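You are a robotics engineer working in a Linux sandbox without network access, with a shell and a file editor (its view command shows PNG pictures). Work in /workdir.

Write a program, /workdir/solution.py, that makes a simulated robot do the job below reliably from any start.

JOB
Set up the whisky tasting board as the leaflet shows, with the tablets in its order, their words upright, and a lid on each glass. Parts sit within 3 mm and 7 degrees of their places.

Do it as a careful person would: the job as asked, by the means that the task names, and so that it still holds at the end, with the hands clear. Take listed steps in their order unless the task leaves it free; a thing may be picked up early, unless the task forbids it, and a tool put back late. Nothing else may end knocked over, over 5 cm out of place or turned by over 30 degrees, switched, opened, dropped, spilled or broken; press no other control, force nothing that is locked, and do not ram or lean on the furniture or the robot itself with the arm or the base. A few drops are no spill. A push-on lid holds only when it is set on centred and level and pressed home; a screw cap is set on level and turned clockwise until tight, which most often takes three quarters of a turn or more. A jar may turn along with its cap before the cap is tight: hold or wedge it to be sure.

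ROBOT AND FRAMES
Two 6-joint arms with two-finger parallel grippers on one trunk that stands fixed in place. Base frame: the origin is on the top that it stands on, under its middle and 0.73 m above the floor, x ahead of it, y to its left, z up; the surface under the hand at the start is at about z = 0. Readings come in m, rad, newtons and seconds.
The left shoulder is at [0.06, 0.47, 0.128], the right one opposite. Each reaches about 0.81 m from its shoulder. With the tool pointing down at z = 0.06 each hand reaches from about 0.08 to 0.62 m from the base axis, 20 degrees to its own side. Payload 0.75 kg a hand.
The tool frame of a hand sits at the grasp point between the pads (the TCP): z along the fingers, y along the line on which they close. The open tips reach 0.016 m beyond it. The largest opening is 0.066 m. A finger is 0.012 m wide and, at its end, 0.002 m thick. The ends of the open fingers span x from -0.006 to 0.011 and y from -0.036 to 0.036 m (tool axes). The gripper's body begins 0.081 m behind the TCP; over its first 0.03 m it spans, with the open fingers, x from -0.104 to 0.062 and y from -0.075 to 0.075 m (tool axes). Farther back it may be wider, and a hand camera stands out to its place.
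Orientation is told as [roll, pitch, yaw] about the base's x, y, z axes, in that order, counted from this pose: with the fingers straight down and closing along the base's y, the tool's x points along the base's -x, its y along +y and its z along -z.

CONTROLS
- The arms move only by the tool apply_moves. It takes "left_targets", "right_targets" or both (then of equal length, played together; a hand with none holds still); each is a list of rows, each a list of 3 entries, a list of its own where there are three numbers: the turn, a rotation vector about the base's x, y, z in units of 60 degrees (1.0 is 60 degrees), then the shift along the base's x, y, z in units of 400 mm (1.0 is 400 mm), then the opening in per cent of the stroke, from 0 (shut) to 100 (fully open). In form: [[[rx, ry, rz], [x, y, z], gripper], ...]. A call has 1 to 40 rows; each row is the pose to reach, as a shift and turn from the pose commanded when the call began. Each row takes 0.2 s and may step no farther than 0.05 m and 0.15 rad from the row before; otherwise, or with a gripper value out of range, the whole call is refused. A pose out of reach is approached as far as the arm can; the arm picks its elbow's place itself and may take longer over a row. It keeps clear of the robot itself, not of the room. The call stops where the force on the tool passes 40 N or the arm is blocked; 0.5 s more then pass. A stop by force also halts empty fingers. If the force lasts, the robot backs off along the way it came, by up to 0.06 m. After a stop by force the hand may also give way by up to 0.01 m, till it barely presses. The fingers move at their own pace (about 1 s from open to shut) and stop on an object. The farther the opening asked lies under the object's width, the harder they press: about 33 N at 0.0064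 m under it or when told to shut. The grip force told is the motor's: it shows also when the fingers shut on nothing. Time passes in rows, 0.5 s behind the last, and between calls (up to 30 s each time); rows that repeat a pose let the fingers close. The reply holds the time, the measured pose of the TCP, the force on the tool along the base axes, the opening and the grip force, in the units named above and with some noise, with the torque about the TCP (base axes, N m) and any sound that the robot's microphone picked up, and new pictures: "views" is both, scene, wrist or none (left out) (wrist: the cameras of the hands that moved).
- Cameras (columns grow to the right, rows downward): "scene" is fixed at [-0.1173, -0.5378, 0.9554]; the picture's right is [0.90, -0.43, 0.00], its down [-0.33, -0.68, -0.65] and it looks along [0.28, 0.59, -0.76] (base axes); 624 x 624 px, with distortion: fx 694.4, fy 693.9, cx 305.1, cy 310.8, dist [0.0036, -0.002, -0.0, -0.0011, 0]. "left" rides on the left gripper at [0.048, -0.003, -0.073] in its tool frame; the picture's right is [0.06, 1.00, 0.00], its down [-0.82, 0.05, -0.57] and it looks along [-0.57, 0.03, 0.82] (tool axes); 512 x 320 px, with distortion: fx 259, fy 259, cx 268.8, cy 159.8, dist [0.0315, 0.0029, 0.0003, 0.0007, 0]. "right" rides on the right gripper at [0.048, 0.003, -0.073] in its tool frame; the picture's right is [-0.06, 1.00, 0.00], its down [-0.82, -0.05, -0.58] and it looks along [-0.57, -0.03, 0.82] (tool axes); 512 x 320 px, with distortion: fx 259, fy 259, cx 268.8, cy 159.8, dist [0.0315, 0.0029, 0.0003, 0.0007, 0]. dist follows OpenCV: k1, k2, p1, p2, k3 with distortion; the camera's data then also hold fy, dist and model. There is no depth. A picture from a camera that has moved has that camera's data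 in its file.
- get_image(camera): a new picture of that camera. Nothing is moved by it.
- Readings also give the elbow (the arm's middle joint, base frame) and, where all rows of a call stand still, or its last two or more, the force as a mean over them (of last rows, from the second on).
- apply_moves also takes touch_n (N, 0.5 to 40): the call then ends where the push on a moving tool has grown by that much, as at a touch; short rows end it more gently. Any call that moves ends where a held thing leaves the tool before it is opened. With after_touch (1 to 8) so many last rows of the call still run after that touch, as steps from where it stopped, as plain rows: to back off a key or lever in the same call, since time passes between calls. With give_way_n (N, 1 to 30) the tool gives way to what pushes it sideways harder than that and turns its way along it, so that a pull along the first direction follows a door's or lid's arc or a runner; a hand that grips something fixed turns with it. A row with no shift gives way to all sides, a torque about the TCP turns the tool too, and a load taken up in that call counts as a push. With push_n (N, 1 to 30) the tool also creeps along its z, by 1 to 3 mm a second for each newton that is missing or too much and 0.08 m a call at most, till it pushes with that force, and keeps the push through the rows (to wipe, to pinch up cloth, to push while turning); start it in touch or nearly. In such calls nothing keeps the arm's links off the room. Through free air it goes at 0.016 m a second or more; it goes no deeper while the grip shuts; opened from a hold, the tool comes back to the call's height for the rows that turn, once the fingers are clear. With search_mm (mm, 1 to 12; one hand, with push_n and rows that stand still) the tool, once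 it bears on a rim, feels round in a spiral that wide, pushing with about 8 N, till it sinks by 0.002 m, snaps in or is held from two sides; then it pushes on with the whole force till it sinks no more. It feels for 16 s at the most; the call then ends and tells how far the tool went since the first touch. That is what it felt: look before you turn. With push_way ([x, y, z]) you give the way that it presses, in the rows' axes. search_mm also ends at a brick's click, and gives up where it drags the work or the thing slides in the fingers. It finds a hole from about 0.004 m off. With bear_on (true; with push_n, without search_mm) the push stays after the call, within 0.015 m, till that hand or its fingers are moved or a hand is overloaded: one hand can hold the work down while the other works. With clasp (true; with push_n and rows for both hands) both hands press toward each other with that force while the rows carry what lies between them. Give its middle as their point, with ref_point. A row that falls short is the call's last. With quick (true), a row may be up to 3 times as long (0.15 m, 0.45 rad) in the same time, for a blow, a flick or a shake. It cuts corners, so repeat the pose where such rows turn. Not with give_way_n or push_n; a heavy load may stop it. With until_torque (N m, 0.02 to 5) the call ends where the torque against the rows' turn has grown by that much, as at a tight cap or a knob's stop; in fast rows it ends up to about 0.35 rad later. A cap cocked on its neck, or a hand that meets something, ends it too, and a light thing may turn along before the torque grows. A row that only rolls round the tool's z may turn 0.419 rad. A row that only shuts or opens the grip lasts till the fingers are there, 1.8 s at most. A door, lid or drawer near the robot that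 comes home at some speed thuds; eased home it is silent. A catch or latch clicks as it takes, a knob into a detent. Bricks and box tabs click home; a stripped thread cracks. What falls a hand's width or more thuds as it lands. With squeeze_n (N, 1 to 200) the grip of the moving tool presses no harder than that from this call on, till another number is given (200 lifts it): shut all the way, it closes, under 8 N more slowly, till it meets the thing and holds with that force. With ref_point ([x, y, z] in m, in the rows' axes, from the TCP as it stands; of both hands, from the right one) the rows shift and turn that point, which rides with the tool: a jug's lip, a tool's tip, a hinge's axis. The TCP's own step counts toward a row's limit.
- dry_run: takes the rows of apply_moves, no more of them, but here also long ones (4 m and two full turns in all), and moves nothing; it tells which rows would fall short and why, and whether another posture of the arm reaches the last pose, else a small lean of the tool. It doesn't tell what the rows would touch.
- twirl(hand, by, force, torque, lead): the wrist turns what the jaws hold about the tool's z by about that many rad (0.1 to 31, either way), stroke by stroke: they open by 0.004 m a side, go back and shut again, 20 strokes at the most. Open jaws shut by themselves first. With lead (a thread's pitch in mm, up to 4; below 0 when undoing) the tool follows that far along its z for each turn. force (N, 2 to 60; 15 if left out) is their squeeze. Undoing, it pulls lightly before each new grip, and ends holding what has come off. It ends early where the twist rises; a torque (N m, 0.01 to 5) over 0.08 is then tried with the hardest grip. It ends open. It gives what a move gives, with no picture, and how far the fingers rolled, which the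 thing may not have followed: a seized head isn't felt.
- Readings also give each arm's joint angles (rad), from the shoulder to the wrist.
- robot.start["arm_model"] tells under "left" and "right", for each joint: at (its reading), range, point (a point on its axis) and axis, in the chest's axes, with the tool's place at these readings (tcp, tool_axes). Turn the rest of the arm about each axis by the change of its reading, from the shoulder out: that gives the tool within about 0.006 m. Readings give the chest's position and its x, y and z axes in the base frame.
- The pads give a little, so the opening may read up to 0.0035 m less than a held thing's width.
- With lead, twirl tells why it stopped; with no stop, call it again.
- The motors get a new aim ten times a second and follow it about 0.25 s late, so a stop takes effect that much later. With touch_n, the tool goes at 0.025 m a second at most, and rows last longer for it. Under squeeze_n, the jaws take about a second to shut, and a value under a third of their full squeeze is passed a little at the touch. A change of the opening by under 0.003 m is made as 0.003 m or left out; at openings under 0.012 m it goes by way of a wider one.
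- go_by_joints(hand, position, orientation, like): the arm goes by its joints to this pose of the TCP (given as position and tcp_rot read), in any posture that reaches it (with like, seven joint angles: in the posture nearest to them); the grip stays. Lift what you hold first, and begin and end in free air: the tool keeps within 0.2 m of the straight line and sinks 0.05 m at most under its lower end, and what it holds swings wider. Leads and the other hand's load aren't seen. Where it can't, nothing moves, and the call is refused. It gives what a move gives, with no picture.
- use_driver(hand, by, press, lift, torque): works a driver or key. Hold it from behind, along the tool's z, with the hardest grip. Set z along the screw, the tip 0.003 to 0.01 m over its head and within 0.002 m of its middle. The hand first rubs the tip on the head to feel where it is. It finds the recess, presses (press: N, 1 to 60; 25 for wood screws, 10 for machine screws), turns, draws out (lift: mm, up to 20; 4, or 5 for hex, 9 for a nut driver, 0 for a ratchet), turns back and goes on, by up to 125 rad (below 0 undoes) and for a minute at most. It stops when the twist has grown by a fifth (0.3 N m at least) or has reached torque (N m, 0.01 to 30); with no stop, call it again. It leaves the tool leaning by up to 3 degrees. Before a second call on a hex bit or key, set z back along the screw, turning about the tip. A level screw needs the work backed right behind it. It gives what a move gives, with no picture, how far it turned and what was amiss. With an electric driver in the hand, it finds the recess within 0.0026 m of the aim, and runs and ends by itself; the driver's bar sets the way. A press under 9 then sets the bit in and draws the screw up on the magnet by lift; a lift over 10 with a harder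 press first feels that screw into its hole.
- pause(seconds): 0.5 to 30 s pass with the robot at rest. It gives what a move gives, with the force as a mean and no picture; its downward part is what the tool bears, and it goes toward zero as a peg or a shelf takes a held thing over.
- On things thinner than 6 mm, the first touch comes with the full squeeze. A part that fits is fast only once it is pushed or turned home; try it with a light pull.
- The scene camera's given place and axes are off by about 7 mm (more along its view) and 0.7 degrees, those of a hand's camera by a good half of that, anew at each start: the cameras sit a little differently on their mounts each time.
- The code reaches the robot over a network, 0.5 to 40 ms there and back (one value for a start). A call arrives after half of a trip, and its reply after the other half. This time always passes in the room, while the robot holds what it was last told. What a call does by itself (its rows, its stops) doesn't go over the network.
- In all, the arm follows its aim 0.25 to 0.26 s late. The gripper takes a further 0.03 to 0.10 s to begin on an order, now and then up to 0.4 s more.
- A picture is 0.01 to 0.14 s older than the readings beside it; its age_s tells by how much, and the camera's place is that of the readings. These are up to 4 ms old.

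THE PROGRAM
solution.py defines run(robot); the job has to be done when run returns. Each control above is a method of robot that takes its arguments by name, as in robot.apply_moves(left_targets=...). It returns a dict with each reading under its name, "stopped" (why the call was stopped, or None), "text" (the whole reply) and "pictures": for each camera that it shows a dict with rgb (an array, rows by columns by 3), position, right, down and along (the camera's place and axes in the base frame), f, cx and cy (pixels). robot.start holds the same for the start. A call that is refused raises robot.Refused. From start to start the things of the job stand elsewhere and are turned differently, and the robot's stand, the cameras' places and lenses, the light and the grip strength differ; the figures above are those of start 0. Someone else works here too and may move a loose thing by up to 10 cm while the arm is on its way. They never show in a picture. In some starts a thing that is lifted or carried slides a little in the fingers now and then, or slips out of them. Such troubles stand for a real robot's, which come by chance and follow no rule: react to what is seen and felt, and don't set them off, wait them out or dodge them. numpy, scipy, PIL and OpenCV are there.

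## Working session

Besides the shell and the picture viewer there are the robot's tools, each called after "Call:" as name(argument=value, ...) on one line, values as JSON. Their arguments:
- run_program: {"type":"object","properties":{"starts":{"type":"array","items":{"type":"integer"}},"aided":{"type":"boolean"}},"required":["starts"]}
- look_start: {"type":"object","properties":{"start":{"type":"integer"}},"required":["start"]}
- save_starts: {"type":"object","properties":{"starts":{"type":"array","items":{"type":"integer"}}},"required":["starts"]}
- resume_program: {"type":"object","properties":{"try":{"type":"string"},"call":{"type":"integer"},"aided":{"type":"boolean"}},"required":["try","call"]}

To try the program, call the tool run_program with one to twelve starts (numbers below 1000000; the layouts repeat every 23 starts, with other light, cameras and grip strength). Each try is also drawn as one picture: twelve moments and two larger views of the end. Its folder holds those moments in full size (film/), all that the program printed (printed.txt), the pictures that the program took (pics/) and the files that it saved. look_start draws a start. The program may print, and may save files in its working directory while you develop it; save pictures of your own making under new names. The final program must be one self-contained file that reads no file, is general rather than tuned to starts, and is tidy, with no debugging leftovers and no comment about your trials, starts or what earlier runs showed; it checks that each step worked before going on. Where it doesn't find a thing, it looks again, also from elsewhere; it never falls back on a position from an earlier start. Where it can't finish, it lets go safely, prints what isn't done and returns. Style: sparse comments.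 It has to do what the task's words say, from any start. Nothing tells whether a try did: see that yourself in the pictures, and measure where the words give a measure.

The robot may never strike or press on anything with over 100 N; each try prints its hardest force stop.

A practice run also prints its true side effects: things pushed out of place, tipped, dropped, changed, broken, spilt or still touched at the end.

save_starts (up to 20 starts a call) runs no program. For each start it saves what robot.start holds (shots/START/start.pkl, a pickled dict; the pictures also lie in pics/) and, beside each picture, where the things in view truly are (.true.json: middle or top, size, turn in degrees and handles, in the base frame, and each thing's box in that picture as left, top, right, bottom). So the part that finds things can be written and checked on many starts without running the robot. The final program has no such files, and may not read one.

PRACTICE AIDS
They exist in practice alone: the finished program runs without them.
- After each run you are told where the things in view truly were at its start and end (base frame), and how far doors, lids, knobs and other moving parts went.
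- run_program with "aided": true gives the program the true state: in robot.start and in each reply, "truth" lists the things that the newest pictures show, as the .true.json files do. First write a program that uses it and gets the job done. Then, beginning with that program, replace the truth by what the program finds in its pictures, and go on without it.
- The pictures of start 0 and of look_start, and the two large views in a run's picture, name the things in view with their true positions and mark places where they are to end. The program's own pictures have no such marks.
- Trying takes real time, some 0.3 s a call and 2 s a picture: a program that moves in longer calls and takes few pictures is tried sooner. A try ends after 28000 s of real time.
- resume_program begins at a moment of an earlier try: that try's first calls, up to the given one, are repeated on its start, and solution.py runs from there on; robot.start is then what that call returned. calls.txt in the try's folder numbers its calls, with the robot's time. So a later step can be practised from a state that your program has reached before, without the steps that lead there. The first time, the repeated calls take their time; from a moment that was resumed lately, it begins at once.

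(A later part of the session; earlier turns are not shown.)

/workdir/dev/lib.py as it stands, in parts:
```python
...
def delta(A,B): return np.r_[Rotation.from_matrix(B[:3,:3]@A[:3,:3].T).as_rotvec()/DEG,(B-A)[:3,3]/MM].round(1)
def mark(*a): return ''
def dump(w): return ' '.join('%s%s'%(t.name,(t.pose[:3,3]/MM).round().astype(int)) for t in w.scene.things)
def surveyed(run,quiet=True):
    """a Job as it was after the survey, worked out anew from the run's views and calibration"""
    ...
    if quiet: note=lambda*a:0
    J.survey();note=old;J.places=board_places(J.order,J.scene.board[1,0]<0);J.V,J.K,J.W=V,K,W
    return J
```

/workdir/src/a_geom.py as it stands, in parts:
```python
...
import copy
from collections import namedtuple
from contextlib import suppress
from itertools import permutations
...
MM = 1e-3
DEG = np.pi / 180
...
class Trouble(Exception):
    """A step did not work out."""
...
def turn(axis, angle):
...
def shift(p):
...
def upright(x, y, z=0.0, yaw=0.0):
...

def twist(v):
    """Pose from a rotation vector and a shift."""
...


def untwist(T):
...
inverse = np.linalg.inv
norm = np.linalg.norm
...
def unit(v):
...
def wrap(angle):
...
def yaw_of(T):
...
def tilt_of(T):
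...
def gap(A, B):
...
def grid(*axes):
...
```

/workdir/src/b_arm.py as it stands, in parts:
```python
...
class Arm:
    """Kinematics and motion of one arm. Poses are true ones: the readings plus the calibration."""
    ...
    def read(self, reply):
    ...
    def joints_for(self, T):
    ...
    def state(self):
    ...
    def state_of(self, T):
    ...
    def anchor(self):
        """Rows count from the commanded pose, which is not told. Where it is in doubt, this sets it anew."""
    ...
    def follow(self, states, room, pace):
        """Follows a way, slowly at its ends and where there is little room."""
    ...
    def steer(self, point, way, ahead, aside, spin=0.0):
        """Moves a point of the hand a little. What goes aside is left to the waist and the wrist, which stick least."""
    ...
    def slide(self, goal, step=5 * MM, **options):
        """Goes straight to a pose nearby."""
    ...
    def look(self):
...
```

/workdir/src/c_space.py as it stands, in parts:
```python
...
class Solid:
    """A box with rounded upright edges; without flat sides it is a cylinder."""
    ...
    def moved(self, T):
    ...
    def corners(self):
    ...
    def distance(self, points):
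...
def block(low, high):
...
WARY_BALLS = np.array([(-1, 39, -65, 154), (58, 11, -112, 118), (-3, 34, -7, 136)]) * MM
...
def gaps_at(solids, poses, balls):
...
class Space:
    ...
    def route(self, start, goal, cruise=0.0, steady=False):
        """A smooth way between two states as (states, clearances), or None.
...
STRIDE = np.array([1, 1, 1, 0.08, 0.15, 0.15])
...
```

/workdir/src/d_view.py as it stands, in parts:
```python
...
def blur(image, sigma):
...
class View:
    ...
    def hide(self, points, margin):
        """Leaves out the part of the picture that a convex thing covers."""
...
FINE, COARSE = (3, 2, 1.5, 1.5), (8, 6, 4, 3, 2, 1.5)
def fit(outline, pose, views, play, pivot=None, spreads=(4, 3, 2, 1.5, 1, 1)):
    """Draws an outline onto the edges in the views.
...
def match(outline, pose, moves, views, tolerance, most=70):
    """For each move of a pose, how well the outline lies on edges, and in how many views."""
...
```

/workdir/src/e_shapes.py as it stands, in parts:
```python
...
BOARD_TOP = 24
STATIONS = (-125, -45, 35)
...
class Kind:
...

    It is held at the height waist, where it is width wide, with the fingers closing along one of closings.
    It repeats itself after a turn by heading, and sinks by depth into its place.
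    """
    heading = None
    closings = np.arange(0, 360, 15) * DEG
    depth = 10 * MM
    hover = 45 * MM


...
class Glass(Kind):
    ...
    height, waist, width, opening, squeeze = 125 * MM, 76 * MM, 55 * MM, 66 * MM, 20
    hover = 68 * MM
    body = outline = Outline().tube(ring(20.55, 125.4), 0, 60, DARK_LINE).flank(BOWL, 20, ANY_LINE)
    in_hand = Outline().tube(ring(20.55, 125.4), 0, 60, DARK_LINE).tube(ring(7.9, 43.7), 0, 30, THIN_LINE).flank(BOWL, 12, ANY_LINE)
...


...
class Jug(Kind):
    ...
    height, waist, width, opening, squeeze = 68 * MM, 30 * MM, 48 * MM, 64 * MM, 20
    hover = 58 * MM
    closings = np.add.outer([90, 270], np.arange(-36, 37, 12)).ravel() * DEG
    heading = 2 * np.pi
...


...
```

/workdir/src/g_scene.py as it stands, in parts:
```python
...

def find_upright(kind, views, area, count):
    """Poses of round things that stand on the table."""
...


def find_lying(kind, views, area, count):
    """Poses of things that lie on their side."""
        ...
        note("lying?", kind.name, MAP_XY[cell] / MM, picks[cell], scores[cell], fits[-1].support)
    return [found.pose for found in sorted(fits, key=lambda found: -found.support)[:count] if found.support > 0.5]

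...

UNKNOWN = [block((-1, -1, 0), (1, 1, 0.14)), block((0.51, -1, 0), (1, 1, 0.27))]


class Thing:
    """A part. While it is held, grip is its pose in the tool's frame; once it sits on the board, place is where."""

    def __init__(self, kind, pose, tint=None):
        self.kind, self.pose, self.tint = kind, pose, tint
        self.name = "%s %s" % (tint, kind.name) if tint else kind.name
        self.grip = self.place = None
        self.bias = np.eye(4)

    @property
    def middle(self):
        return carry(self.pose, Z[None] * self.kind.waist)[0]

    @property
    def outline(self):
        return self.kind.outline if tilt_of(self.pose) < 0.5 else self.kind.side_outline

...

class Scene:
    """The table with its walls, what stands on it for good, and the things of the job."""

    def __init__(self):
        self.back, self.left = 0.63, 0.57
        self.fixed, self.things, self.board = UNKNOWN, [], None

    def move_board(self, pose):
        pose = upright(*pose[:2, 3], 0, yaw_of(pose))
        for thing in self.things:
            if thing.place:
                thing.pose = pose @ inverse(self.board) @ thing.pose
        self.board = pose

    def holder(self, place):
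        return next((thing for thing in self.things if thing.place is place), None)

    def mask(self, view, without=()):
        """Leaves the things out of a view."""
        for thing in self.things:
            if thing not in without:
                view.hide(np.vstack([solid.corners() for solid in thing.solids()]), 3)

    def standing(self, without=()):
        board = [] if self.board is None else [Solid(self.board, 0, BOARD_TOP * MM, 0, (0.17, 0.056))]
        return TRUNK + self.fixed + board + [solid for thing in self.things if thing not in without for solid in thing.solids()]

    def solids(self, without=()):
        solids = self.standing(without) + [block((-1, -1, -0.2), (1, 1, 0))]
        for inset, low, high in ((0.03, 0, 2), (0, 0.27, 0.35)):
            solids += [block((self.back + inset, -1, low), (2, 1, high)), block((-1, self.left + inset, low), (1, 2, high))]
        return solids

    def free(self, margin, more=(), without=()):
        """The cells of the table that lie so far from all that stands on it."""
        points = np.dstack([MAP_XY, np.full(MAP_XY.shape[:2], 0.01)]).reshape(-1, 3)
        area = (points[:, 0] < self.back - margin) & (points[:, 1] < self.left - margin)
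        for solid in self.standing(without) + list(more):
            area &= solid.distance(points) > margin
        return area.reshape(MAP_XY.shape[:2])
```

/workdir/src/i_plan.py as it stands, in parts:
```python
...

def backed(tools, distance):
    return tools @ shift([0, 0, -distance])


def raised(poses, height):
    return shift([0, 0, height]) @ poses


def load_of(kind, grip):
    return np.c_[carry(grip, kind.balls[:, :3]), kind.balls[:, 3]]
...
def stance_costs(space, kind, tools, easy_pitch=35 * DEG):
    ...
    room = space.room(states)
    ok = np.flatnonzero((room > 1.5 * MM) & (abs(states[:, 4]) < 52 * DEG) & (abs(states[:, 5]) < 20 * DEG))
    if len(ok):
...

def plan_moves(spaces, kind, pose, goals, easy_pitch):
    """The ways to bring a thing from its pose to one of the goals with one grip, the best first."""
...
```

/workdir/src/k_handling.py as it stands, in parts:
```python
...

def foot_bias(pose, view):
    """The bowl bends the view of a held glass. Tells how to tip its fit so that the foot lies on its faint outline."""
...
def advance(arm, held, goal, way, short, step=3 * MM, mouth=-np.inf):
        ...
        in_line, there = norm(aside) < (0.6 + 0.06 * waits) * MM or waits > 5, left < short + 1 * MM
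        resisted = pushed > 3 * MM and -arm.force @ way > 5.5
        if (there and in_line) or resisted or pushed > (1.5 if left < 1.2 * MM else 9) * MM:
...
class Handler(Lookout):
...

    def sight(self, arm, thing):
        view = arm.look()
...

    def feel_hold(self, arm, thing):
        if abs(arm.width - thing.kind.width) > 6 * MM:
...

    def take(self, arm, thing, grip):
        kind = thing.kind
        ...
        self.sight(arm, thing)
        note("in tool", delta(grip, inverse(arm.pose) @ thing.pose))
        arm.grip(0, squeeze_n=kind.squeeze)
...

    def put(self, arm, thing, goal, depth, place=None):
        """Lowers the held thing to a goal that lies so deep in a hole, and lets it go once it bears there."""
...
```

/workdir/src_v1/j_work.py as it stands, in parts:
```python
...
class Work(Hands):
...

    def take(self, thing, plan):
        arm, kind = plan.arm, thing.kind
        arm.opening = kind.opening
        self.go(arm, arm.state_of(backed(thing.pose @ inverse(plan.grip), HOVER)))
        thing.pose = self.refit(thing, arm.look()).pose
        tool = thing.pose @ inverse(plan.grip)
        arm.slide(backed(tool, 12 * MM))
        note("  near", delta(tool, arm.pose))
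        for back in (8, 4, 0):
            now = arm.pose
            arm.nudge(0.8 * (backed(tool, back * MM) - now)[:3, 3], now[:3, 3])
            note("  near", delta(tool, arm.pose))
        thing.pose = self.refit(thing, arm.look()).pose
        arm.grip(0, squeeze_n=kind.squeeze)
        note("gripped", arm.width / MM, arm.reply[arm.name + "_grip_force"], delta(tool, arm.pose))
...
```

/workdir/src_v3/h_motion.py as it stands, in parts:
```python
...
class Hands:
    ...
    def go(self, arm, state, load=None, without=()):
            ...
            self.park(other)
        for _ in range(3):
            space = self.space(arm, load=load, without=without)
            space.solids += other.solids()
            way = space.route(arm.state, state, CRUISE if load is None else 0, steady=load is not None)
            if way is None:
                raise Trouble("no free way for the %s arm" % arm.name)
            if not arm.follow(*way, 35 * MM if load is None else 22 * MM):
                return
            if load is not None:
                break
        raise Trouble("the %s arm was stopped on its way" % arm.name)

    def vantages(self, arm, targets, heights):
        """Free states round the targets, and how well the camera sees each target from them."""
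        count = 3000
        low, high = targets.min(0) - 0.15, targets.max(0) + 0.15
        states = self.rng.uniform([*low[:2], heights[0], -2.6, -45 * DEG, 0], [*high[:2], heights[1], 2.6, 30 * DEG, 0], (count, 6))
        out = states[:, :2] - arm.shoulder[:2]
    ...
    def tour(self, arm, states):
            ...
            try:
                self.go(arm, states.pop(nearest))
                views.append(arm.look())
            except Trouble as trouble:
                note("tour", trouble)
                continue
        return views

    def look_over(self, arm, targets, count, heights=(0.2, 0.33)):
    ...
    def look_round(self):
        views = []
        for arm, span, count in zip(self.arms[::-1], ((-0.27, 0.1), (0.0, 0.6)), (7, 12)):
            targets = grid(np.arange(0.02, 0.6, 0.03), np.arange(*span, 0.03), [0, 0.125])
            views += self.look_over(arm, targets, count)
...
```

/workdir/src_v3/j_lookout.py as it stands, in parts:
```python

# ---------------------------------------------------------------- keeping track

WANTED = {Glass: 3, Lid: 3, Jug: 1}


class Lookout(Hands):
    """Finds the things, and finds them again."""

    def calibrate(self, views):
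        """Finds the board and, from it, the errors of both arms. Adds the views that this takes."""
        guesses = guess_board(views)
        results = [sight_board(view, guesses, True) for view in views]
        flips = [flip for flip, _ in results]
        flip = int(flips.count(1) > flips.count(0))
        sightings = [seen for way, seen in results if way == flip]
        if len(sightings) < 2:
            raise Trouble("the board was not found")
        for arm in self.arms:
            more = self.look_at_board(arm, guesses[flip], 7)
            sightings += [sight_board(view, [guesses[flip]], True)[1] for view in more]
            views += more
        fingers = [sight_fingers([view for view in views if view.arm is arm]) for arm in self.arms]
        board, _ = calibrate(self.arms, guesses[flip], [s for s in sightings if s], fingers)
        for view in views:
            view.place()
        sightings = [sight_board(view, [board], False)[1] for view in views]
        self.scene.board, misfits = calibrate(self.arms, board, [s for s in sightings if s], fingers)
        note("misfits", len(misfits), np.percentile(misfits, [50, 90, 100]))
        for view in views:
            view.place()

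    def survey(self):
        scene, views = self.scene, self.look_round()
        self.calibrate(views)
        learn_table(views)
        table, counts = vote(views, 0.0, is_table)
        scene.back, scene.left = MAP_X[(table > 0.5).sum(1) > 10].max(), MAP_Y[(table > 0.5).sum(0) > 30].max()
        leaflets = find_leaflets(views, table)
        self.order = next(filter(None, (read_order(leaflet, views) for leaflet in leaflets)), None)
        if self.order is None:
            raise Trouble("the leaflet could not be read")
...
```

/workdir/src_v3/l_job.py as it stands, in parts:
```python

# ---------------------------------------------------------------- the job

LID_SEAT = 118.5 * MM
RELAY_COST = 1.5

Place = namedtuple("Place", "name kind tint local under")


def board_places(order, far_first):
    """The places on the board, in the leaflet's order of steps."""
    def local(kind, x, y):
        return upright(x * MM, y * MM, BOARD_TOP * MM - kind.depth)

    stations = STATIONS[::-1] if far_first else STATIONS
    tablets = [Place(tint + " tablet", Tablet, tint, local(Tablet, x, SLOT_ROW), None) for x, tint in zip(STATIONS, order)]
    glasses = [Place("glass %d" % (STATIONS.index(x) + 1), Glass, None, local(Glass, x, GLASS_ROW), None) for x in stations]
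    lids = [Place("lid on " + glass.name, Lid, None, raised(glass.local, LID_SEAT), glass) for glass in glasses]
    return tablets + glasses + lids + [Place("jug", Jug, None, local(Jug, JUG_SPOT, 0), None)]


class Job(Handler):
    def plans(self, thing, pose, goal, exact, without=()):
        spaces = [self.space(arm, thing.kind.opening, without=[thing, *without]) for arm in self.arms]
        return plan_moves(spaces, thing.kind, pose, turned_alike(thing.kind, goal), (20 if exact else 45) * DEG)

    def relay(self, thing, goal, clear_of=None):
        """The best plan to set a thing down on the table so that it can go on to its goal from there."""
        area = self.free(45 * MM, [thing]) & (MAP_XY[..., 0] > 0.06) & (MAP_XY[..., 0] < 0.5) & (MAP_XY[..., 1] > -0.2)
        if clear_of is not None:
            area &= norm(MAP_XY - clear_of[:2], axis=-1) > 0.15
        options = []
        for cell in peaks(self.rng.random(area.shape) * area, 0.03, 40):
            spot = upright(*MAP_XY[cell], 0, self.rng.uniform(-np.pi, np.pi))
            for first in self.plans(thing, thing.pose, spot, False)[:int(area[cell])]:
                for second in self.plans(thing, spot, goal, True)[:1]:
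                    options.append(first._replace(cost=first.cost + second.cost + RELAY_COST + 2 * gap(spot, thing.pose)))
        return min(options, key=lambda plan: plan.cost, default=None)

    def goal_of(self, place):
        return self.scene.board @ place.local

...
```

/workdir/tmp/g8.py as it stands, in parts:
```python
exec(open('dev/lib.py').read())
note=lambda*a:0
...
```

```bash
cd /workdir && python3 - <<'E'
def sub(f,a,b,n=1):
    s=open('src/'+f).read();assert s.count(a)>=1,(f,a);assert n!=1 or s.count(a)==1,(f,a,s.count(a));open('src/'+f,'w').write(s.replace(a,b))
def between(f,a,b,new):
    s=open('src/'+f).read();i=s.index(a);j=s.index(b,i) if b else len(s);open('src/'+f,'w').write(s[:i]+new+s[j:])
sub('a_geom.py','from contextlib import suppress','from contextlib import contextmanager, suppress')
# ---- finding
between('g_scene.py','def find_upright','def find_lying','''def find_upright(kind, views, area, count, floor):
    """Poses of round things that stand on a floor of this height."""
    scores, _ = scan(kind.body, [shift(Z * floor)], views, area)
    poses = []
    for cell in peaks(scores, 0.04, count + 1):
        pose = upright(*MAP_XY[cell], floor)
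        if scores[cell] < 0.38:
            break
        if kind.heading:
            near, nudges = steep_views(views, pose[:3, 3] + Z * kind.height), shift(grid(*[[-CELL, 0, CELL]] * 2, [0]))
            pose = max((pose @ T for T in headings(36)), key=lambda T: match(kind.outline, T, nudges, near, 2)[0].max())
        found = settle_fit(kind.outline, pose, views)
        note("found?", kind.name, MAP_XY[cell] / MM, floor, scores[cell], found.support)
        if scores[cell] + found.support > 0.88:
            poses.append(found.pose)
    return poses[:count]


''')
sub('g_scene.py','[:count] if found.support > 0.5]','[:count] if found.support > 0.56]')
between('g_scene.py','UNKNOWN = ','class Thing','''UNKNOWN = [block((-1, -1, 0), (1, 1, 0.14)), block((0.51, -1, 0), (1, 1, 0.27))]
LID_SEAT = 118.5 * MM

Place = namedtuple("Place", "name kind tint local under")


def board_places(order, far_first):
    """The places on the board, in the leaflet's order of steps."""
    def local(kind, x, y):
        return upright(x * MM, y * MM, BOARD_TOP * MM - kind.depth)

    stations = STATIONS[::-1] if far_first else STATIONS
    tablets = [Place(tint + " tablet", Tablet, tint, local(Tablet, x, SLOT_ROW), None) for x, tint in zip(STATIONS, order)]
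    glasses = [Place("glass %d" % (STATIONS.index(x) + 1), Glass, None, local(Glass, x, GLASS_ROW), None) for x in stations]
    lids = [Place("lid on " + glass.name, Lid, None, raised(glass.local, LID_SEAT), glass) for glass in glasses]
    return tablets + glasses + lids + [Place("jug", Jug, None, local(Jug, JUG_SPOT, 0), None)]


''')
between('g_scene.py','class Scene',None,'''class Scene:
    """The table with its walls, what stands on it for good, and the things of the job."""

    def __init__(self):
        self.back, self.left = 0.63, 0.57
        self.unknown, self.fixed, self.things, self.places, self.board = UNKNOWN, [], [], [], None

    def move_board(self, pose):
        pose = upright(*pose[:2, 3], 0, yaw_of(pose))
        for thing in self.things:
            if thing.place:
                thing.pose = pose @ inverse(self.board) @ thing.pose
        self.board = pose

    def goal(self, place):
        return self.board @ place.local

    def holder(self, place):
        return next((thing for thing in self.things if thing.place is place), None)

    def open_places(self):
        return [place for place in self.places if not self.holder(place)]

    def lacking(self, kind, tint=None):
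        wanted, known = ([(item.kind, item.tint) for item in items].count((kind, tint)) for items in (self.places, self.things))
        return wanted - known

    def complete(self):
        return len(self.things) == len(self.places)

    def mask(self, view, without=()):
        """Leaves the things out of a view."""
        for thing in self.things:
            if thing not in without:
                view.hide(np.vstack([solid.corners() for solid in thing.solids()]), 3)

    def board_solid(self):
        return Solid(self.board, 0, BOARD_TOP * MM, 0, (0.17, 0.056))

    def parts(self, without=()):
        return [solid for thing in self.things if thing not in without for solid in thing.solids()]

    def standing(self, without=()):
        return TRUNK + self.fixed + ([] if self.board is None else [self.board_solid()]) + self.parts(without)

    def solids(self, without=()):
        solids = self.standing(without) + self.unknown + [block((-1, -1, -0.2), (1, 1, 0))]
        for inset, low, high in ((0.03, 0, 2), (0, 0.27, 0.35)):
            solids += [block((self.back + inset, -1, low), (2, 1, high)), block((-1, self.left + inset, low), (1, 2, high))]
        return solids

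    def free(self, margin, more=(), without=()):
        """The cells of the table that lie so far from all that stands on it."""
        inside = (MAP_XY < [self.back - margin, self.left - margin]).all(-1)
        return inside & cells_clear(self.standing(without) + list(more), margin, 0.01)

    def free_on_board(self, margin):
        return ~cells_clear([self.board_solid()], 0, 0.01) & cells_clear(self.parts(), margin, 0.03)


def cells_clear(solids, margin, height):
    points = np.dstack([MAP_XY, np.full(MAP_XY.shape[:2], height)]).reshape(-1, 3)
    area = np.ones(len(points), bool)
    for solid in solids:
        area &= solid.distance(points) > margin
    return area.reshape(MAP_XY.shape[:2])
''')
# raised moves to geometry
sub('i_plan.py','''def backed(tools, distance):
    return tools @ shift([0, 0, -distance])


def raised(poses, height):
    return shift([0, 0, height]) @ poses


''','')
sub('a_geom.py','''def twist(v):''','''def backed(tools, distance):
    return tools @ shift([0, 0, -distance])


def raised(poses, height):
    return shift([0, 0, height]) @ poses


def twist(v):''')
between('i_plan.py','    ok = np.flatnonzero((room > 1.5','def plan_moves','''    ok = np.flatnonzero((room > 1.5 * MM) & (abs(states[:, 4]) < 52 * DEG) & (abs(states[:, 5]) < 35 * DEG))
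    if len(ok):
        around = np.stack([backed(tools[ok], kind.hover), backed(tools[ok], kind.hover / 2), raised(tools[ok], kind.depth + 25 * MM)])
        room = np.minimum(room[ok], space.room(space.arm.state_of(around)).min(0) - 2 * MM)
        joints = space.arm.joints_for(tools[ok])
        costs[ok] = np.where(room > 1.5 * MM, 14 * MM / np.clip(room, MM, 14 * MM) - 1, np.inf)
        costs[ok] += (states[ok, 4] / easy_pitch) ** 2 + 0.2 * (joints[:, 5] / (150 * DEG)) ** 2
        costs[ok] += np.maximum(joints[:, 1] / (20 * DEG) - 1.5, 0) ** 2 + np.maximum(3.5 - joints[:, 2] / (15 * DEG), 0) ** 2
        for failure in space.arm.failures:
            costs[ok] += 1.5 * np.exp(-(norm((states[ok] - failure) * STRIDE, axis=1) / 0.04) ** 2)
    return costs


''')
# ---- motion
between('h_motion.py','        for _ in range(3):\n            space','    def vantages','''        for _ in range(3):
            arm.anchor()
            space = self.space(arm, load=load, without=without)
            space.solids += other.solids()
            way = space.route(arm.state, state, CRUISE if load is None else 0, steady=load is not None)
            if way is None:
                raise Trouble("no free way for the %s arm" % arm.name)
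            arm.follow(*way, 35 * MM if load is None else 22 * MM)
            if arm.reply["stopped"] and load is not None:
                break
            arm.anchor()
            note("arrived", norm((arm.state - state) * STRIDE) / MM)
            if norm((arm.state - state) * STRIDE) < 25 * MM:
                return
        raise Trouble("the %s arm was stopped on its way" % arm.name)

''')
sub('h_motion.py','''            try:
                self.go(arm, states.pop(nearest))
                views.append(arm.look())
            except Trouble as trouble:
                note("tour", trouble)
                continue
''','''            with suppress(Trouble):
                self.go(arm, states.pop(nearest))
                views.append(arm.look())
''')
sub('h_motion.py','''        for arm, span, count in zip(self.arms[::-1], ((-0.27, 0.1), (0.0, 0.6)), (7, 12)):
            targets = grid(np.arange(0.02, 0.6, 0.03), np.arange(*span, 0.03), [0, 0.125])''','''        for arm, span, count in zip(self.arms[::-1], ((-0.27, 0.1), (0.0, 0.6)), (8, 14)):
            targets = grid(np.arange(0.02, 0.62, 0.03), np.arange(*span, 0.03), [0, 0.125])''')
open('src/j_lookout.py','w').write('''

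# ---------------------------------------------------------------- keeping track

class Lookout(Hands):
    """Finds the things, and finds them again."""

    def calibrate(self, views):
        """Finds the board and, from it, the errors of both arms. Adds the views that this takes."""
        guesses = guess_board(views)
        results = [sight_board(view, guesses, True) for view in views]
        flips = [flip for flip, _ in results]
        flip = int(flips.count(1) > flips.count(0))
        sightings = [seen for way, seen in results if way == flip]
        if len(sightings) < 2:
            raise Trouble("the board was not found")
        for arm in self.arms:
            more = self.look_at_board(arm, guesses[flip], 7)
            sightings += [sight_board(view, [guesses[flip]], True)[1] for view in more]
            views += more
        fingers = [sight_fingers([view for view in views if view.arm is arm]) for arm in self.arms]
        board, _ = calibrate(self.arms, guesses[flip], [s for s in sightings if s], fingers)
        for view in views:
            view.place()
        sightings = [sight_board(view, [board], False)[1] for view in views]
        self.scene.board, misfits = calibrate(self.arms, board, [s for s in sightings if s], fingers)
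        note("misfits", len(misfits), np.percentile(misfits, [50, 90, 100]))
        for view in views:
            view.place()

    def read_leaflet(self, views):
        """Finds the table's walls and the leaflets, and reads the order of the tablets."""
        scene = self.scene
        learn_table(views)
        table = vote(views, 0.0, is_table)[0]
        leaflets = find_leaflets(views, table)
        order = next(filter(None, (read_order(leaflet, views) for leaflet in leaflets)), None)
        if order is None:
            raise Trouble("the leaflet could not be read")
        scene.back, scene.left = MAP_X[(table > 0.5).sum(1) > 10].max(), MAP_Y[(table > 0.5).sum(0) > 30].max()
        scene.fixed = [solid.moved(leaflet) for leaflet in leaflets for solid in LEAFLET_SOLIDS]
        scene.places = board_places(order, scene.board[1, 0] < 0)
        self.leaflet_line = min(leaflet[0, 3] for leaflet in leaflets)

    def survey(self):
        """Looks round till the board, the leaflet and all parts are found."""
        scene, views = self.scene, []
        for last in (False, False, True):
            views += self.look_round()
            try:
                if scene.board is None:
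                    self.calibrate(views)
                if not scene.places:
                    self.read_leaflet(views)
            except Trouble:
                if last:
                    raise
                continue
            self.find_missing(views)
            if scene.complete():
                break
        table, counts = vote(views, 0.0, is_table)
        before = (MAP_XY[..., 0] > 0.03) & (MAP_XY[..., 0] < self.leaflet_line)
        scene.fixed += find_obstacles(views, self.free(12 * MM) & (counts > 1) & (table < 0.3) & before)
        scene.unknown = []
        note("STATE", dump(self))

    def free(self, margin, without=()):
        return self.scene.free(margin, [solid for arm in self.arms for solid in arm.base], without)

    def find_missing(self, views):
        scene, (table, counts) = self.scene, vote(views, 0.0, is_table)
        for tint in TINTS:
            for pose in find_racked(tint, views, counts > 1) if scene.lacking(Tablet, tint) else []:
                scene.things.append(Thing(Tablet, pose, tint))
                scene.fixed.append(Solid(pose, -RACK_FLOOR, 0.01, 0, (0.036, 0.016)))
        for floor, area in ((0, self.free(8 * MM)), (BOARD_TOP * MM, scene.free_on_board(8 * MM))):
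            for kind in filter(scene.lacking, (Glass, Lid, Jug)):
                scene.things += [Thing(kind, pose) for pose in find_upright(kind, views, area & (counts > 1), scene.lacking(kind), floor)]
        if scene.lacking(Glass):
            area = self.free(15 * MM) & (counts > 3) & (blur(table, 6) > 0.6)
            scene.things += [Thing(Glass, pose) for pose in find_lying(Glass, views, area, scene.lacking(Glass))]

    def refit(self, thing, views):
        """Corrects the pose of a resting thing; tells how well it shows there."""
        fits = [fit(thing.outline, thing.pose, views, (0.3, 0.3, 3, 3, 3, 1), shift(thing.middle), spreads) for spreads in (FINE, COARSE)]
        found = fits[int(fits[1].support > fits[0].support + 0.05)]
        note("refit", thing.name, [round(float(f.support), 2) for f in fits], found.count, delta(thing.pose, found.pose), mark(views[0], thing.outline, found.pose) if views else "")
        if found.support > 0.45:
            thing.pose = found.pose
        return found.support

    def settle(self, thing, place, board, play=6 * MM):
        """Counts a thing as placed if it shows in the place; the hole then fixes it better than sight does."""
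        local = inverse(board) @ thing.pose
        goal = min(turned_alike(thing.kind, place.local), key=lambda T: abs(wrap(yaw_of(T) - yaw_of(local))))
        error = abs(untwist(inverse(goal) @ local))
        note("PLACED", thing.name, delta(board @ goal, thing.pose))
        thing.place = None
        if norm(error[3:5]) < play and error[5] < 6 * MM and norm(error[:3 if thing.kind.heading else 2]) < 5 * DEG:
            thing.pose, thing.place = self.scene.board @ goal, place

    def follow_board(self, views):
        """Finds the board anew if it does not show where it was; tells whether it is known now."""
        def fitted(guess):
            return fit(BOARD_OUTLINE, guess, views, (0.1, 0.1, 4, 10, 10, 0.5), spreads=COARSE)

        found = fitted(self.scene.board)
        note("board again", found.support, found.count, delta(self.scene.board, found.pose))
        if found.count < 150:
            return True
        if found.support < 0.6:
            found = max(map(fitted, guess_board(views)), key=lambda found: found.support)
        if found.support >= 0.6:
            self.scene.move_board(found.pose)
        return found.support >= 0.6

    def look_again(self, spot):
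        """Checks what is where, first round a spot, then everywhere till nothing is missing."""
        scene = self.scene
        for attempt in range(3):
            if attempt == 0:
                arm = min(self.arms, key=lambda arm: norm(arm.shoulder[:2] - spot[:2]))
                views = self.look_over(arm, spot * [1, 1, 0] + grid(*[np.arange(-0.12, 0.13, 0.03)] * 2, [0, 0.125]), 7)
            else:
                views = self.look_round()
            if not self.follow_board(views):
                continue
            for thing in list(scene.things):
                near = steep_views(views, thing.middle)
                if len(near) > 1 and not thing.place and self.refit(thing, near) < 0.4:
                    scene.things.remove(thing)
            for place in scene.open_places():
                thing = Thing(place.kind, scene.goal(place), place.tint)
                if scene.lacking(place.kind, place.tint) and self.refit(thing, steep_views(views, thing.middle)) > 0.6:
                    scene.things.append(thing)
                    self.settle(thing, place, scene.board)
            self.find_missing(views)
            note("STATE", dump(self))
            if scene.complete():
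                return

    def inspect(self):
        """Looks whether the parts still sit in their places. A glass is vouched for by its lid."""
        scene = self.scene
        things = [thing for thing in scene.things if thing.kind is not Glass]
        self.focus = scene.board[:3, 3]
        arm = min(self.arms, key=lambda arm: norm(arm.shoulder - self.focus))
        views = self.look_over(arm, np.array([thing.middle for thing in things]), 6, (0.22, 0.33))
        if not self.follow_board(views):
            raise Trouble("the board is not where it was")
        for thing in things:
            near = steep_views(views, thing.middle, 3)
            if near and self.refit(thing, near) < 0.45:
                scene.things.remove(thing)
            else:
                self.settle(thing, thing.place, scene.board, 3.5 * MM)
        if not scene.complete():
            raise Trouble("a part has left its place")
''')
# ---- handling
sub('k_handling.py','resisted = pushed > 3 * MM and -arm.force @ way > 5.5','resisted = -arm.force @ way > (5.5 if pushed > 3 * MM else 13)')
between('k_handling.py','    def sight(self','    def feel_hold','''    def sight(self, arm, thing, least=0.42):
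        view = arm.look()
        if self.refit(thing, [view]) < least:
            self.scene.things.remove(thing)
            raise Trouble("the %s is not where it was" % thing.name)
        return view

''')
between('k_handling.py','    def take(self','        note("in tool"','''    def take(self, thing, plan):
        arm, grip, kind = plan.arm, plan.grip, thing.kind
        arm.opening = kind.opening
        self.go(arm, arm.state_of(backed(thing.pose @ inverse(grip), kind.hover)))
        self.sight(arm, thing)
        tool = thing.pose @ inverse(grip)
        arm.slide(backed(tool, 15 * MM))
        left, pushed = advance(arm, np.eye(4), tool, tool[:3, 2], 0.5 * MM, 4 * MM)
        if left > 3.5 * MM:
            raise Trouble("the fingers don't get round the %s" % thing.name)
        if -arm.force @ tool[:3, 2] > 8:
            arm.steer(tool[:3, 3], tool[:3, 2], -pushed - 1.5 * MM, np.zeros(3))
        self.sight(arm, thing, 0.3)
''')
between('k_handling.py','    def put(self',None,'''    def replan(self, arm, thing, goals):
        """The easiest of these goals for a thing as it sits in the fingers now."""
        tools = goals @ inverse(thing.grip)
        costs = stance_costs(self.space(arm, thing.kind.opening, without=[thing]), thing.kind, tools)
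        costs += 3 * norm((arm.state_of(tools) - arm.state) * STRIDE, axis=1)
        note("REPLAN", costs.min())
        if np.isinf(costs.min()):
            raise Trouble("there is no room to set the %s down" % thing.name)
        return Plan(costs.min(), arm, thing.grip, goals[costs.argmin()])

    def put(self, thing, plan, depth, place=None):
        """Lowers the held thing to a goal that lies so deep in a hole, and lets it go once it bears there."""
        arm, kind, scene, board = plan.arm, thing.kind, self.scene, self.scene.board

        def goal():
            return scene.board @ inverse(board) @ plan.goal if place else plan.goal

        def aim():
            view = self.check_hold(arm, thing)
            return self.locate(view, place, goal()) if place else goal()

        nudge, misses, there = np.zeros(3), 0, False
        for _ in range(8):
            if has_slid(plan.grip, thing.grip):
                plan, board, there = self.replan(arm, thing, turned_alike(kind, goal())), scene.board, False
            if not there:
                self.go(arm, arm.state_of(raised(goal(), depth + 28 * MM) @ inverse(thing.grip)), load_of(kind, thing.grip), [thing])
            spot, there = aim(), True
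            if has_slid(plan.grip, thing.grip):
                continue
            arm.slide(raised(spot, depth + 16 * MM) @ inverse(thing.grip), 4 * MM)
            advance(arm, thing.grip, spot, -Z, depth + 7 * MM)
            grip, spot = thing.grip, shift(nudge) @ aim()
            if has_slid(grip, thing.grip):
                arm.slide(raised(arm.pose, 20 * MM))
                continue
            grip = thing.grip
            left, pushed = advance(arm, grip, spot, -Z, -6 * MM, 2 * MM, depth or -np.inf)
            bears = pushed > 0 or arm.force[2] > 13
            arm.steer(thing.pose[:3, 3], -Z, -pushed, np.zeros(3))
            (self.feel_hold if kind is Tablet else self.check_hold)(arm, thing)
            height = max(left, (thing.pose - spot)[2, 3] - 1.5 * MM)
            note("DOWN", left / MM, pushed / MM, delta(spot, thing.pose), arm.force)
            if bears and height < (0.45 * depth or 8 * MM) and gap(spot, thing.pose) < 5 * MM and tilt_of(thing.pose) < 6 * DEG:
                return self.release(arm, thing)
            # A thing that bears on one side of a rim swings toward that side.
            swing = (thing.pose - arm.pose @ grip)[:3, 3] * [1, 1, 0]
            nudge = 1.1 * MM * (-unit(swing) if norm(swing) > 1 * MM else turn(2, 2.4 * misses) @ X * (misses > 0))
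            arm.slide(raised(arm.pose, depth + 25 * MM - left))
            misses += 1
            if misses == 5:
                break
        raise Trouble("the %s does not go home" % thing.name)

    def release(self, arm, thing):
        arm.grip(thing.kind.opening)
        note("released", delta(thing.pose, arm.pose @ thing.grip))
        self.held = None
        arm.slide(backed(arm.pose, thing.kind.hover))

    def spots(self, thing, clear_of=None):
        """Some poses on the free table."""
        area = self.free(45 * MM, [thing]) & (MAP_XY[..., 0] > 0.06) & (MAP_XY[..., 0] < 0.5) & (MAP_XY[..., 1] > -0.2)
        if clear_of is not None:
            area &= norm(MAP_XY - clear_of[:2], axis=-1) > 0.15
        cells = peaks(self.rng.random(area.shape) * area, 0.03, 40)
        return [upright(*MAP_XY[cell], 0, self.rng.uniform(-np.pi, np.pi)) for cell in cells if area[cell]]

    def set_back(self, arm, thing, origin):
        """Sets a held thing down where it stood, else on the free table, else wherever it comes to bear."""
        kind = thing.kind
        for spots in ([origin] * (tilt_of(origin) < 0.1), [] if kind is Tablet else self.spots(thing)):
            with suppress(Trouble):
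                self.feel_hold(arm, thing)
                if spots:
                    goals = np.concatenate([turned_alike(kind, spot) for spot in spots])
                    return self.put(thing, self.replan(arm, thing, goals), 10 * MM * (kind is Tablet))
        note("let go", arm.width / MM)
        if abs(arm.width - kind.width) < 6 * MM:
            arm.slide(raised(arm.pose, -arm.pose[2, 3]), touch_n=8)
        self.focus, self.held = arm.pose[:3, 3], None
        self.scene.things.remove(thing)
        arm.grip(kind.opening)

    def let_go(self):
        """Empties the hands and takes them up."""
        if self.held:
            self.set_back(*self.held)
        for arm in self.arms:
            if arm.state[2] < CRUISE - 0.02:
                arm.slide(backed(arm.pose, 0.05))
''')
sub('k_handling.py','''def foot_bias''','''def has_slid(before, after):
    change = untwist(shift(-PAD) @ after @ inverse(before) @ shift(PAD))
    return norm(change[:3]) > 7 * DEG or norm(change[3:]) > 8 * MM


def foot_bias''')
open('src/l_job.py','w').write('''

# ---------------------------------------------------------------- the job

RELAY_COST = 1.5


@contextmanager
def trying(arm, tool):
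    """Marks a stance as one to shun if the work there goes wrong."""
    try:
        yield
    except Trouble:
        arm.failures.append(arm.state_of(tool))
        raise


class Job(Handler):
    def __init__(self, robot):
        super().__init__(robot)
        self.held, self.focus, self.tries = None, None, Counter()

    def plans(self, thing, pose, goal, exact, without=()):
        spaces = [self.space(arm, thing.kind.opening, without=[thing, *without]) for arm in self.arms]
        return plan_moves(spaces, thing.kind, pose, turned_alike(thing.kind, goal), (20 if exact else 45) * DEG)

    def relay(self, thing, goal, clear_of=None):
        """The best plan to set a thing down on the table so that it can go on to its goal from there."""
        options = []
        for spot in self.spots(thing, clear_of):
            for first in self.plans(thing, thing.pose, spot, False)[:1]:
                for second in self.plans(thing, spot, goal, True)[:1]:
                    options.append(first._replace(cost=first.cost + second.cost + RELAY_COST + 2 * gap(spot, thing.pose)))
        return min(options, key=lambda plan: plan.cost, default=None)

    def move(self, thing, plan, place):
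        note("MOVE", thing.name, plan.arm.name, plan.cost, "pitch", plan.arm.state_of(thing.pose @ inverse(plan.grip))[4] / DEG, plan.arm.state_of(plan.goal @ inverse(plan.grip))[4] / DEG, "from", thing.pose[:3, 3] / MM, "to", plan.goal[:3, 3] / MM, bool(place))
        self.focus = thing.middle
        with trying(plan.arm, thing.pose @ inverse(plan.grip)):
            self.take(thing, plan)
        self.focus = plan.goal[:3, 3]
        with trying(plan.arm, plan.goal @ inverse(plan.grip)):
            self.put(thing, plan, thing.kind.depth if place else 0, place)
        view = self.sight(plan.arm, thing)
        if place:
            # Only a lid has play enough to sit too far off.
            play = (2.7 + 0.5 * self.tries[place.name] if place.under else 6) * MM
            self.tries[place.name] += 1
            self.settle(thing, place, self.check_board(view, plan.goal), play)

    def fill(self, place):
        """Makes the next move toward filling a place."""
        scene, goal = self.scene, self.scene.goal(place)
        loose = [thing for thing in scene.things if not thing.place]
        fitting = [thing for thing in loose if (thing.kind, thing.tint) == (place.kind, place.tint)]
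        self.focus = fitting[0].middle if fitting else goal[:3, 3]
        squatters = [thing for thing in loose if gaps_at(thing.solids(), goal[None], place.kind.balls)[0] < 0]
        fitting = [thing for thing in fitting if not set(squatters) - {thing}]
        options = [(plan, thing, place) for thing in fitting for plan in self.plans(thing, thing.pose, goal, True)[:1]]
        if place.kind is not Tablet and all(plan.cost > 3.5 for plan, _, _ in options):
            options += [(plan, thing, None) for thing in fitting for plan in [self.relay(thing, goal)] if plan]
        if not options:
            blockers = [(other, thing.middle) for thing in fitting for other in loose
                        if other is not thing and self.plans(thing, thing.pose, goal, True, [other])]
            for other, spot in blockers + [(other, goal[:3, 3]) for other in squatters]:
                if other.kind is not Tablet:
                    own = next(own for own in scene.open_places() if own.kind is other.kind)
                    options += [(plan, other, None) for plan in [self.relay(other, scene.goal(own), spot)] if plan]
        if not options:
            raise Trouble("no way was found to bring the %s" % place.name)
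        plan, thing, place = min(options, key=lambda option: option[0].cost)
        self.move(thing, plan, place)

    def work(self):
        """Fills the places in their order, and ends when a last look finds them all filled."""
        self.survey()
        troubles = 0
        for _ in range(50):
            try:
                if self.scene.open_places():
                    self.fill(self.scene.open_places()[0])
                else:
                    self.inspect()
                    if not self.scene.open_places():
                        return
            except Trouble as trouble:
                note("TROUBLE", trouble)
                troubles += 1
                if troubles > 10:
                    raise
                self.let_go()
                self.look_again(self.focus)
        raise Trouble("it took too many moves")


def run(robot):
    job = Job(robot)
    try:
        job.work()
    except (Trouble, robot.Refused) as trouble:
        undone = ", ".join(place.name for place in job.scene.open_places())
        print("Stopped: %s. Not done: %s." % (trouble, undone or ("the last check" if job.scene.places else "the whole board")))
        job.let_go()
    for arm in job.arms:
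        with suppress(Trouble):
            job.park(arm)
''')
sub('a_geom.py','from collections import namedtuple','from collections import Counter, namedtuple')
s=open('dev/lib.py').read()
s=s.replace("J.survey();note=old;J.places=board_places(J.order,J.scene.board[1,0]<0);","J.survey();note=old;")
open('dev/lib.py','w').write(s)
E
cat > tmp/s5.py <<'E'
exec(open('dev/lib.py').read())
pn=note
for k in map(int,sys.argv[2:]):
    out=[]
    def note(*a):
        if a[0] in('found?','lying?'): out.append('%s%s %.2f+%.2f'%(a[1][0]+('L' if a[0]=='lying?' else 'B' if a[3] else ''),a[2].round().astype(int),a[-2],a[-1]))
    t=time.time();J=surveyed('%s_start%d'%(sys.argv[1],k),False);print(k,len(J.scene.things),'%.0fs'%(time.time()-t),*out)
E
python3 tmp/s5.py 015 55 56 57 58 59 60 61 62 63 64
```

```text
55 10 60s g[492 -62] 0.57+0.72 g[384 493] 0.56+0.82 l[198 220] 0.58+0.89 l[129 259] 0.57+0.83 l[477 142] 0.56+0.89 l[ 330 -437] 0.49+0.62 j[300 -65] 0.50+0.83 j[ 420 -389] 0.49+0.43 gL[330 460] 0.31+0.69 gL[-57 -92] 0.29+0.43 gL[-54  94] 0.25+0.43 gL[306 409] 0.23+0.31
56 10 13s g[435 -68] 0.61+0.65 g[456 415] 0.60+0.65 g[198 310] 0.60+0.67 l[105 -38] 0.58+0.89 l[216  13] 0.58+0.95 l[165 169] 0.57+0.85 l[ 330 -485] 0.49+0.53 j[ 276 -125] 0.50+0.80 j[ 342 -362] 0.39+0.46
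57 10 12s g[372 361] 0.59+0.80 g[ 498 -116] 0.55+0.56 g[384 487] 0.54+0.71 l[132  37] 0.57+0.87 l[ 57 259] 0.56+0.76 l[252 109] 0.55+0.91 l[ 411 -413] 0.47+0.49 j[192 -56] 0.49+0.77
58 10 13s g[435 -95] 0.58+0.65 g[501 484] 0.54+0.76 g[351 478] 0.54+0.73 l[240 169] 0.58+0.90 l[156 274] 0.57+0.88 l[114  79] 0.57+0.89 l[ 321 -437] 0.51+0.52 j[315 -20] 0.51+0.84 j[ 411 -392] 0.51+0.43
59 10 13s g[ 381 -119] 0.58+0.68 g[444 514] 0.55+0.62 g[570 445] 0.50+0.44 l[180 -71] 0.58+0.91 l[ 90 223] 0.56+0.87 l[270 -71] 0.56+0.94 l[ 405 -416] 0.49+0.48 j[132  79] 0.49+0.77
60 10 12s g[318 460] 0.59+0.64 g[ 54 283] 0.59+0.71 g[ 435 -107] 0.56+0.64 l[ 60 115] 0.58+0.92 l[ 129 -146] 0.57+0.89 l[354 -65] 0.57+0.89 l[ 363 -410] 0.50+0.53 j[252 -98] 0.49+0.80
61 10 13s g[381   7] 0.60+0.72 g[330 487] 0.59+0.70 g[132 337] 0.57+0.62 l[201 148] 0.58+0.90 l[180  67] 0.58+0.91 l[ 75 112] 0.56+0.83 l[ 411 -362] 0.51+0.56 j[231 -77] 0.51+0.82
62 10 13s g[441 -53] 0.58+0.73 g[291 508] 0.57+0.77 g[435 457] 0.55+0.74 l[339 -11] 0.57+0.88 l[138  61] 0.57+0.89 l[114 349] 0.53+0.83 l[ 327 -437] 0.51+0.61 j[171 -59] 0.50+0.82 j[ 414 -389] 0.50+0.44
63 10 13s g[330 -86] 0.61+0.74 g[264 445] 0.59+0.67 g[444 457] 0.53+0.78 l[111  28] 0.58+0.85 l[ 90 163] 0.58+0.85 l[ 138 -107] 0.57+0.89 l[ 408 -407] 0.49+0.48 j[ 390 -170] 0.52+0.84
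64 10 12s g[177 112] 0.62+0.68 g[303 367] 0.56+0.74 g[417 415] 0.55+0.71 l[123 -92] 0.57+0.87 l[ 387 -173] 0.56+0.87 l[ 81 229] 0.56+0.85 l[ 417 -410] 0.46+0.60 j[ 294 -113] 0.47+0.83
```

```bash
cd /workdir && python3 - <<'E'
def sub(f,a,b,n=1):
    s=open('src/'+f).read();assert s.count(a)>=1,(f,a);assert n!=1 or s.count(a)==1,(f,a,s.count(a));open('src/'+f,'w').write(s.replace(a,b))
sub('g_scene.py','if scores[cell] + found.support > 0.88:','if scores[cell] + found.support > kind.proof:')
sub('g_scene.py','for cell in peaks(scores, 0.04, count + 1):','for cell in peaks(scores, 0.04, count + 2):')
sub('e_shapes.py','''    It repeats itself after a turn by heading, and sinks by depth into its place.
    """
    heading = None
''','''    It repeats itself after a turn by heading, and sinks by depth into its place.
    A find counts when its score and its support add up to proof.
    """
    heading = None
    proof = 1.2
''')
sub('e_shapes.py','''    hover = 68 * MM
''','''    hover, proof = 68 * MM, 0.88
''')
sub('e_shapes.py','''    hover = 58 * MM
''','''    hover, proof = 58 * MM, 1.1
''')
E
python3 dev/build.py
```

```text
2012 lines
```

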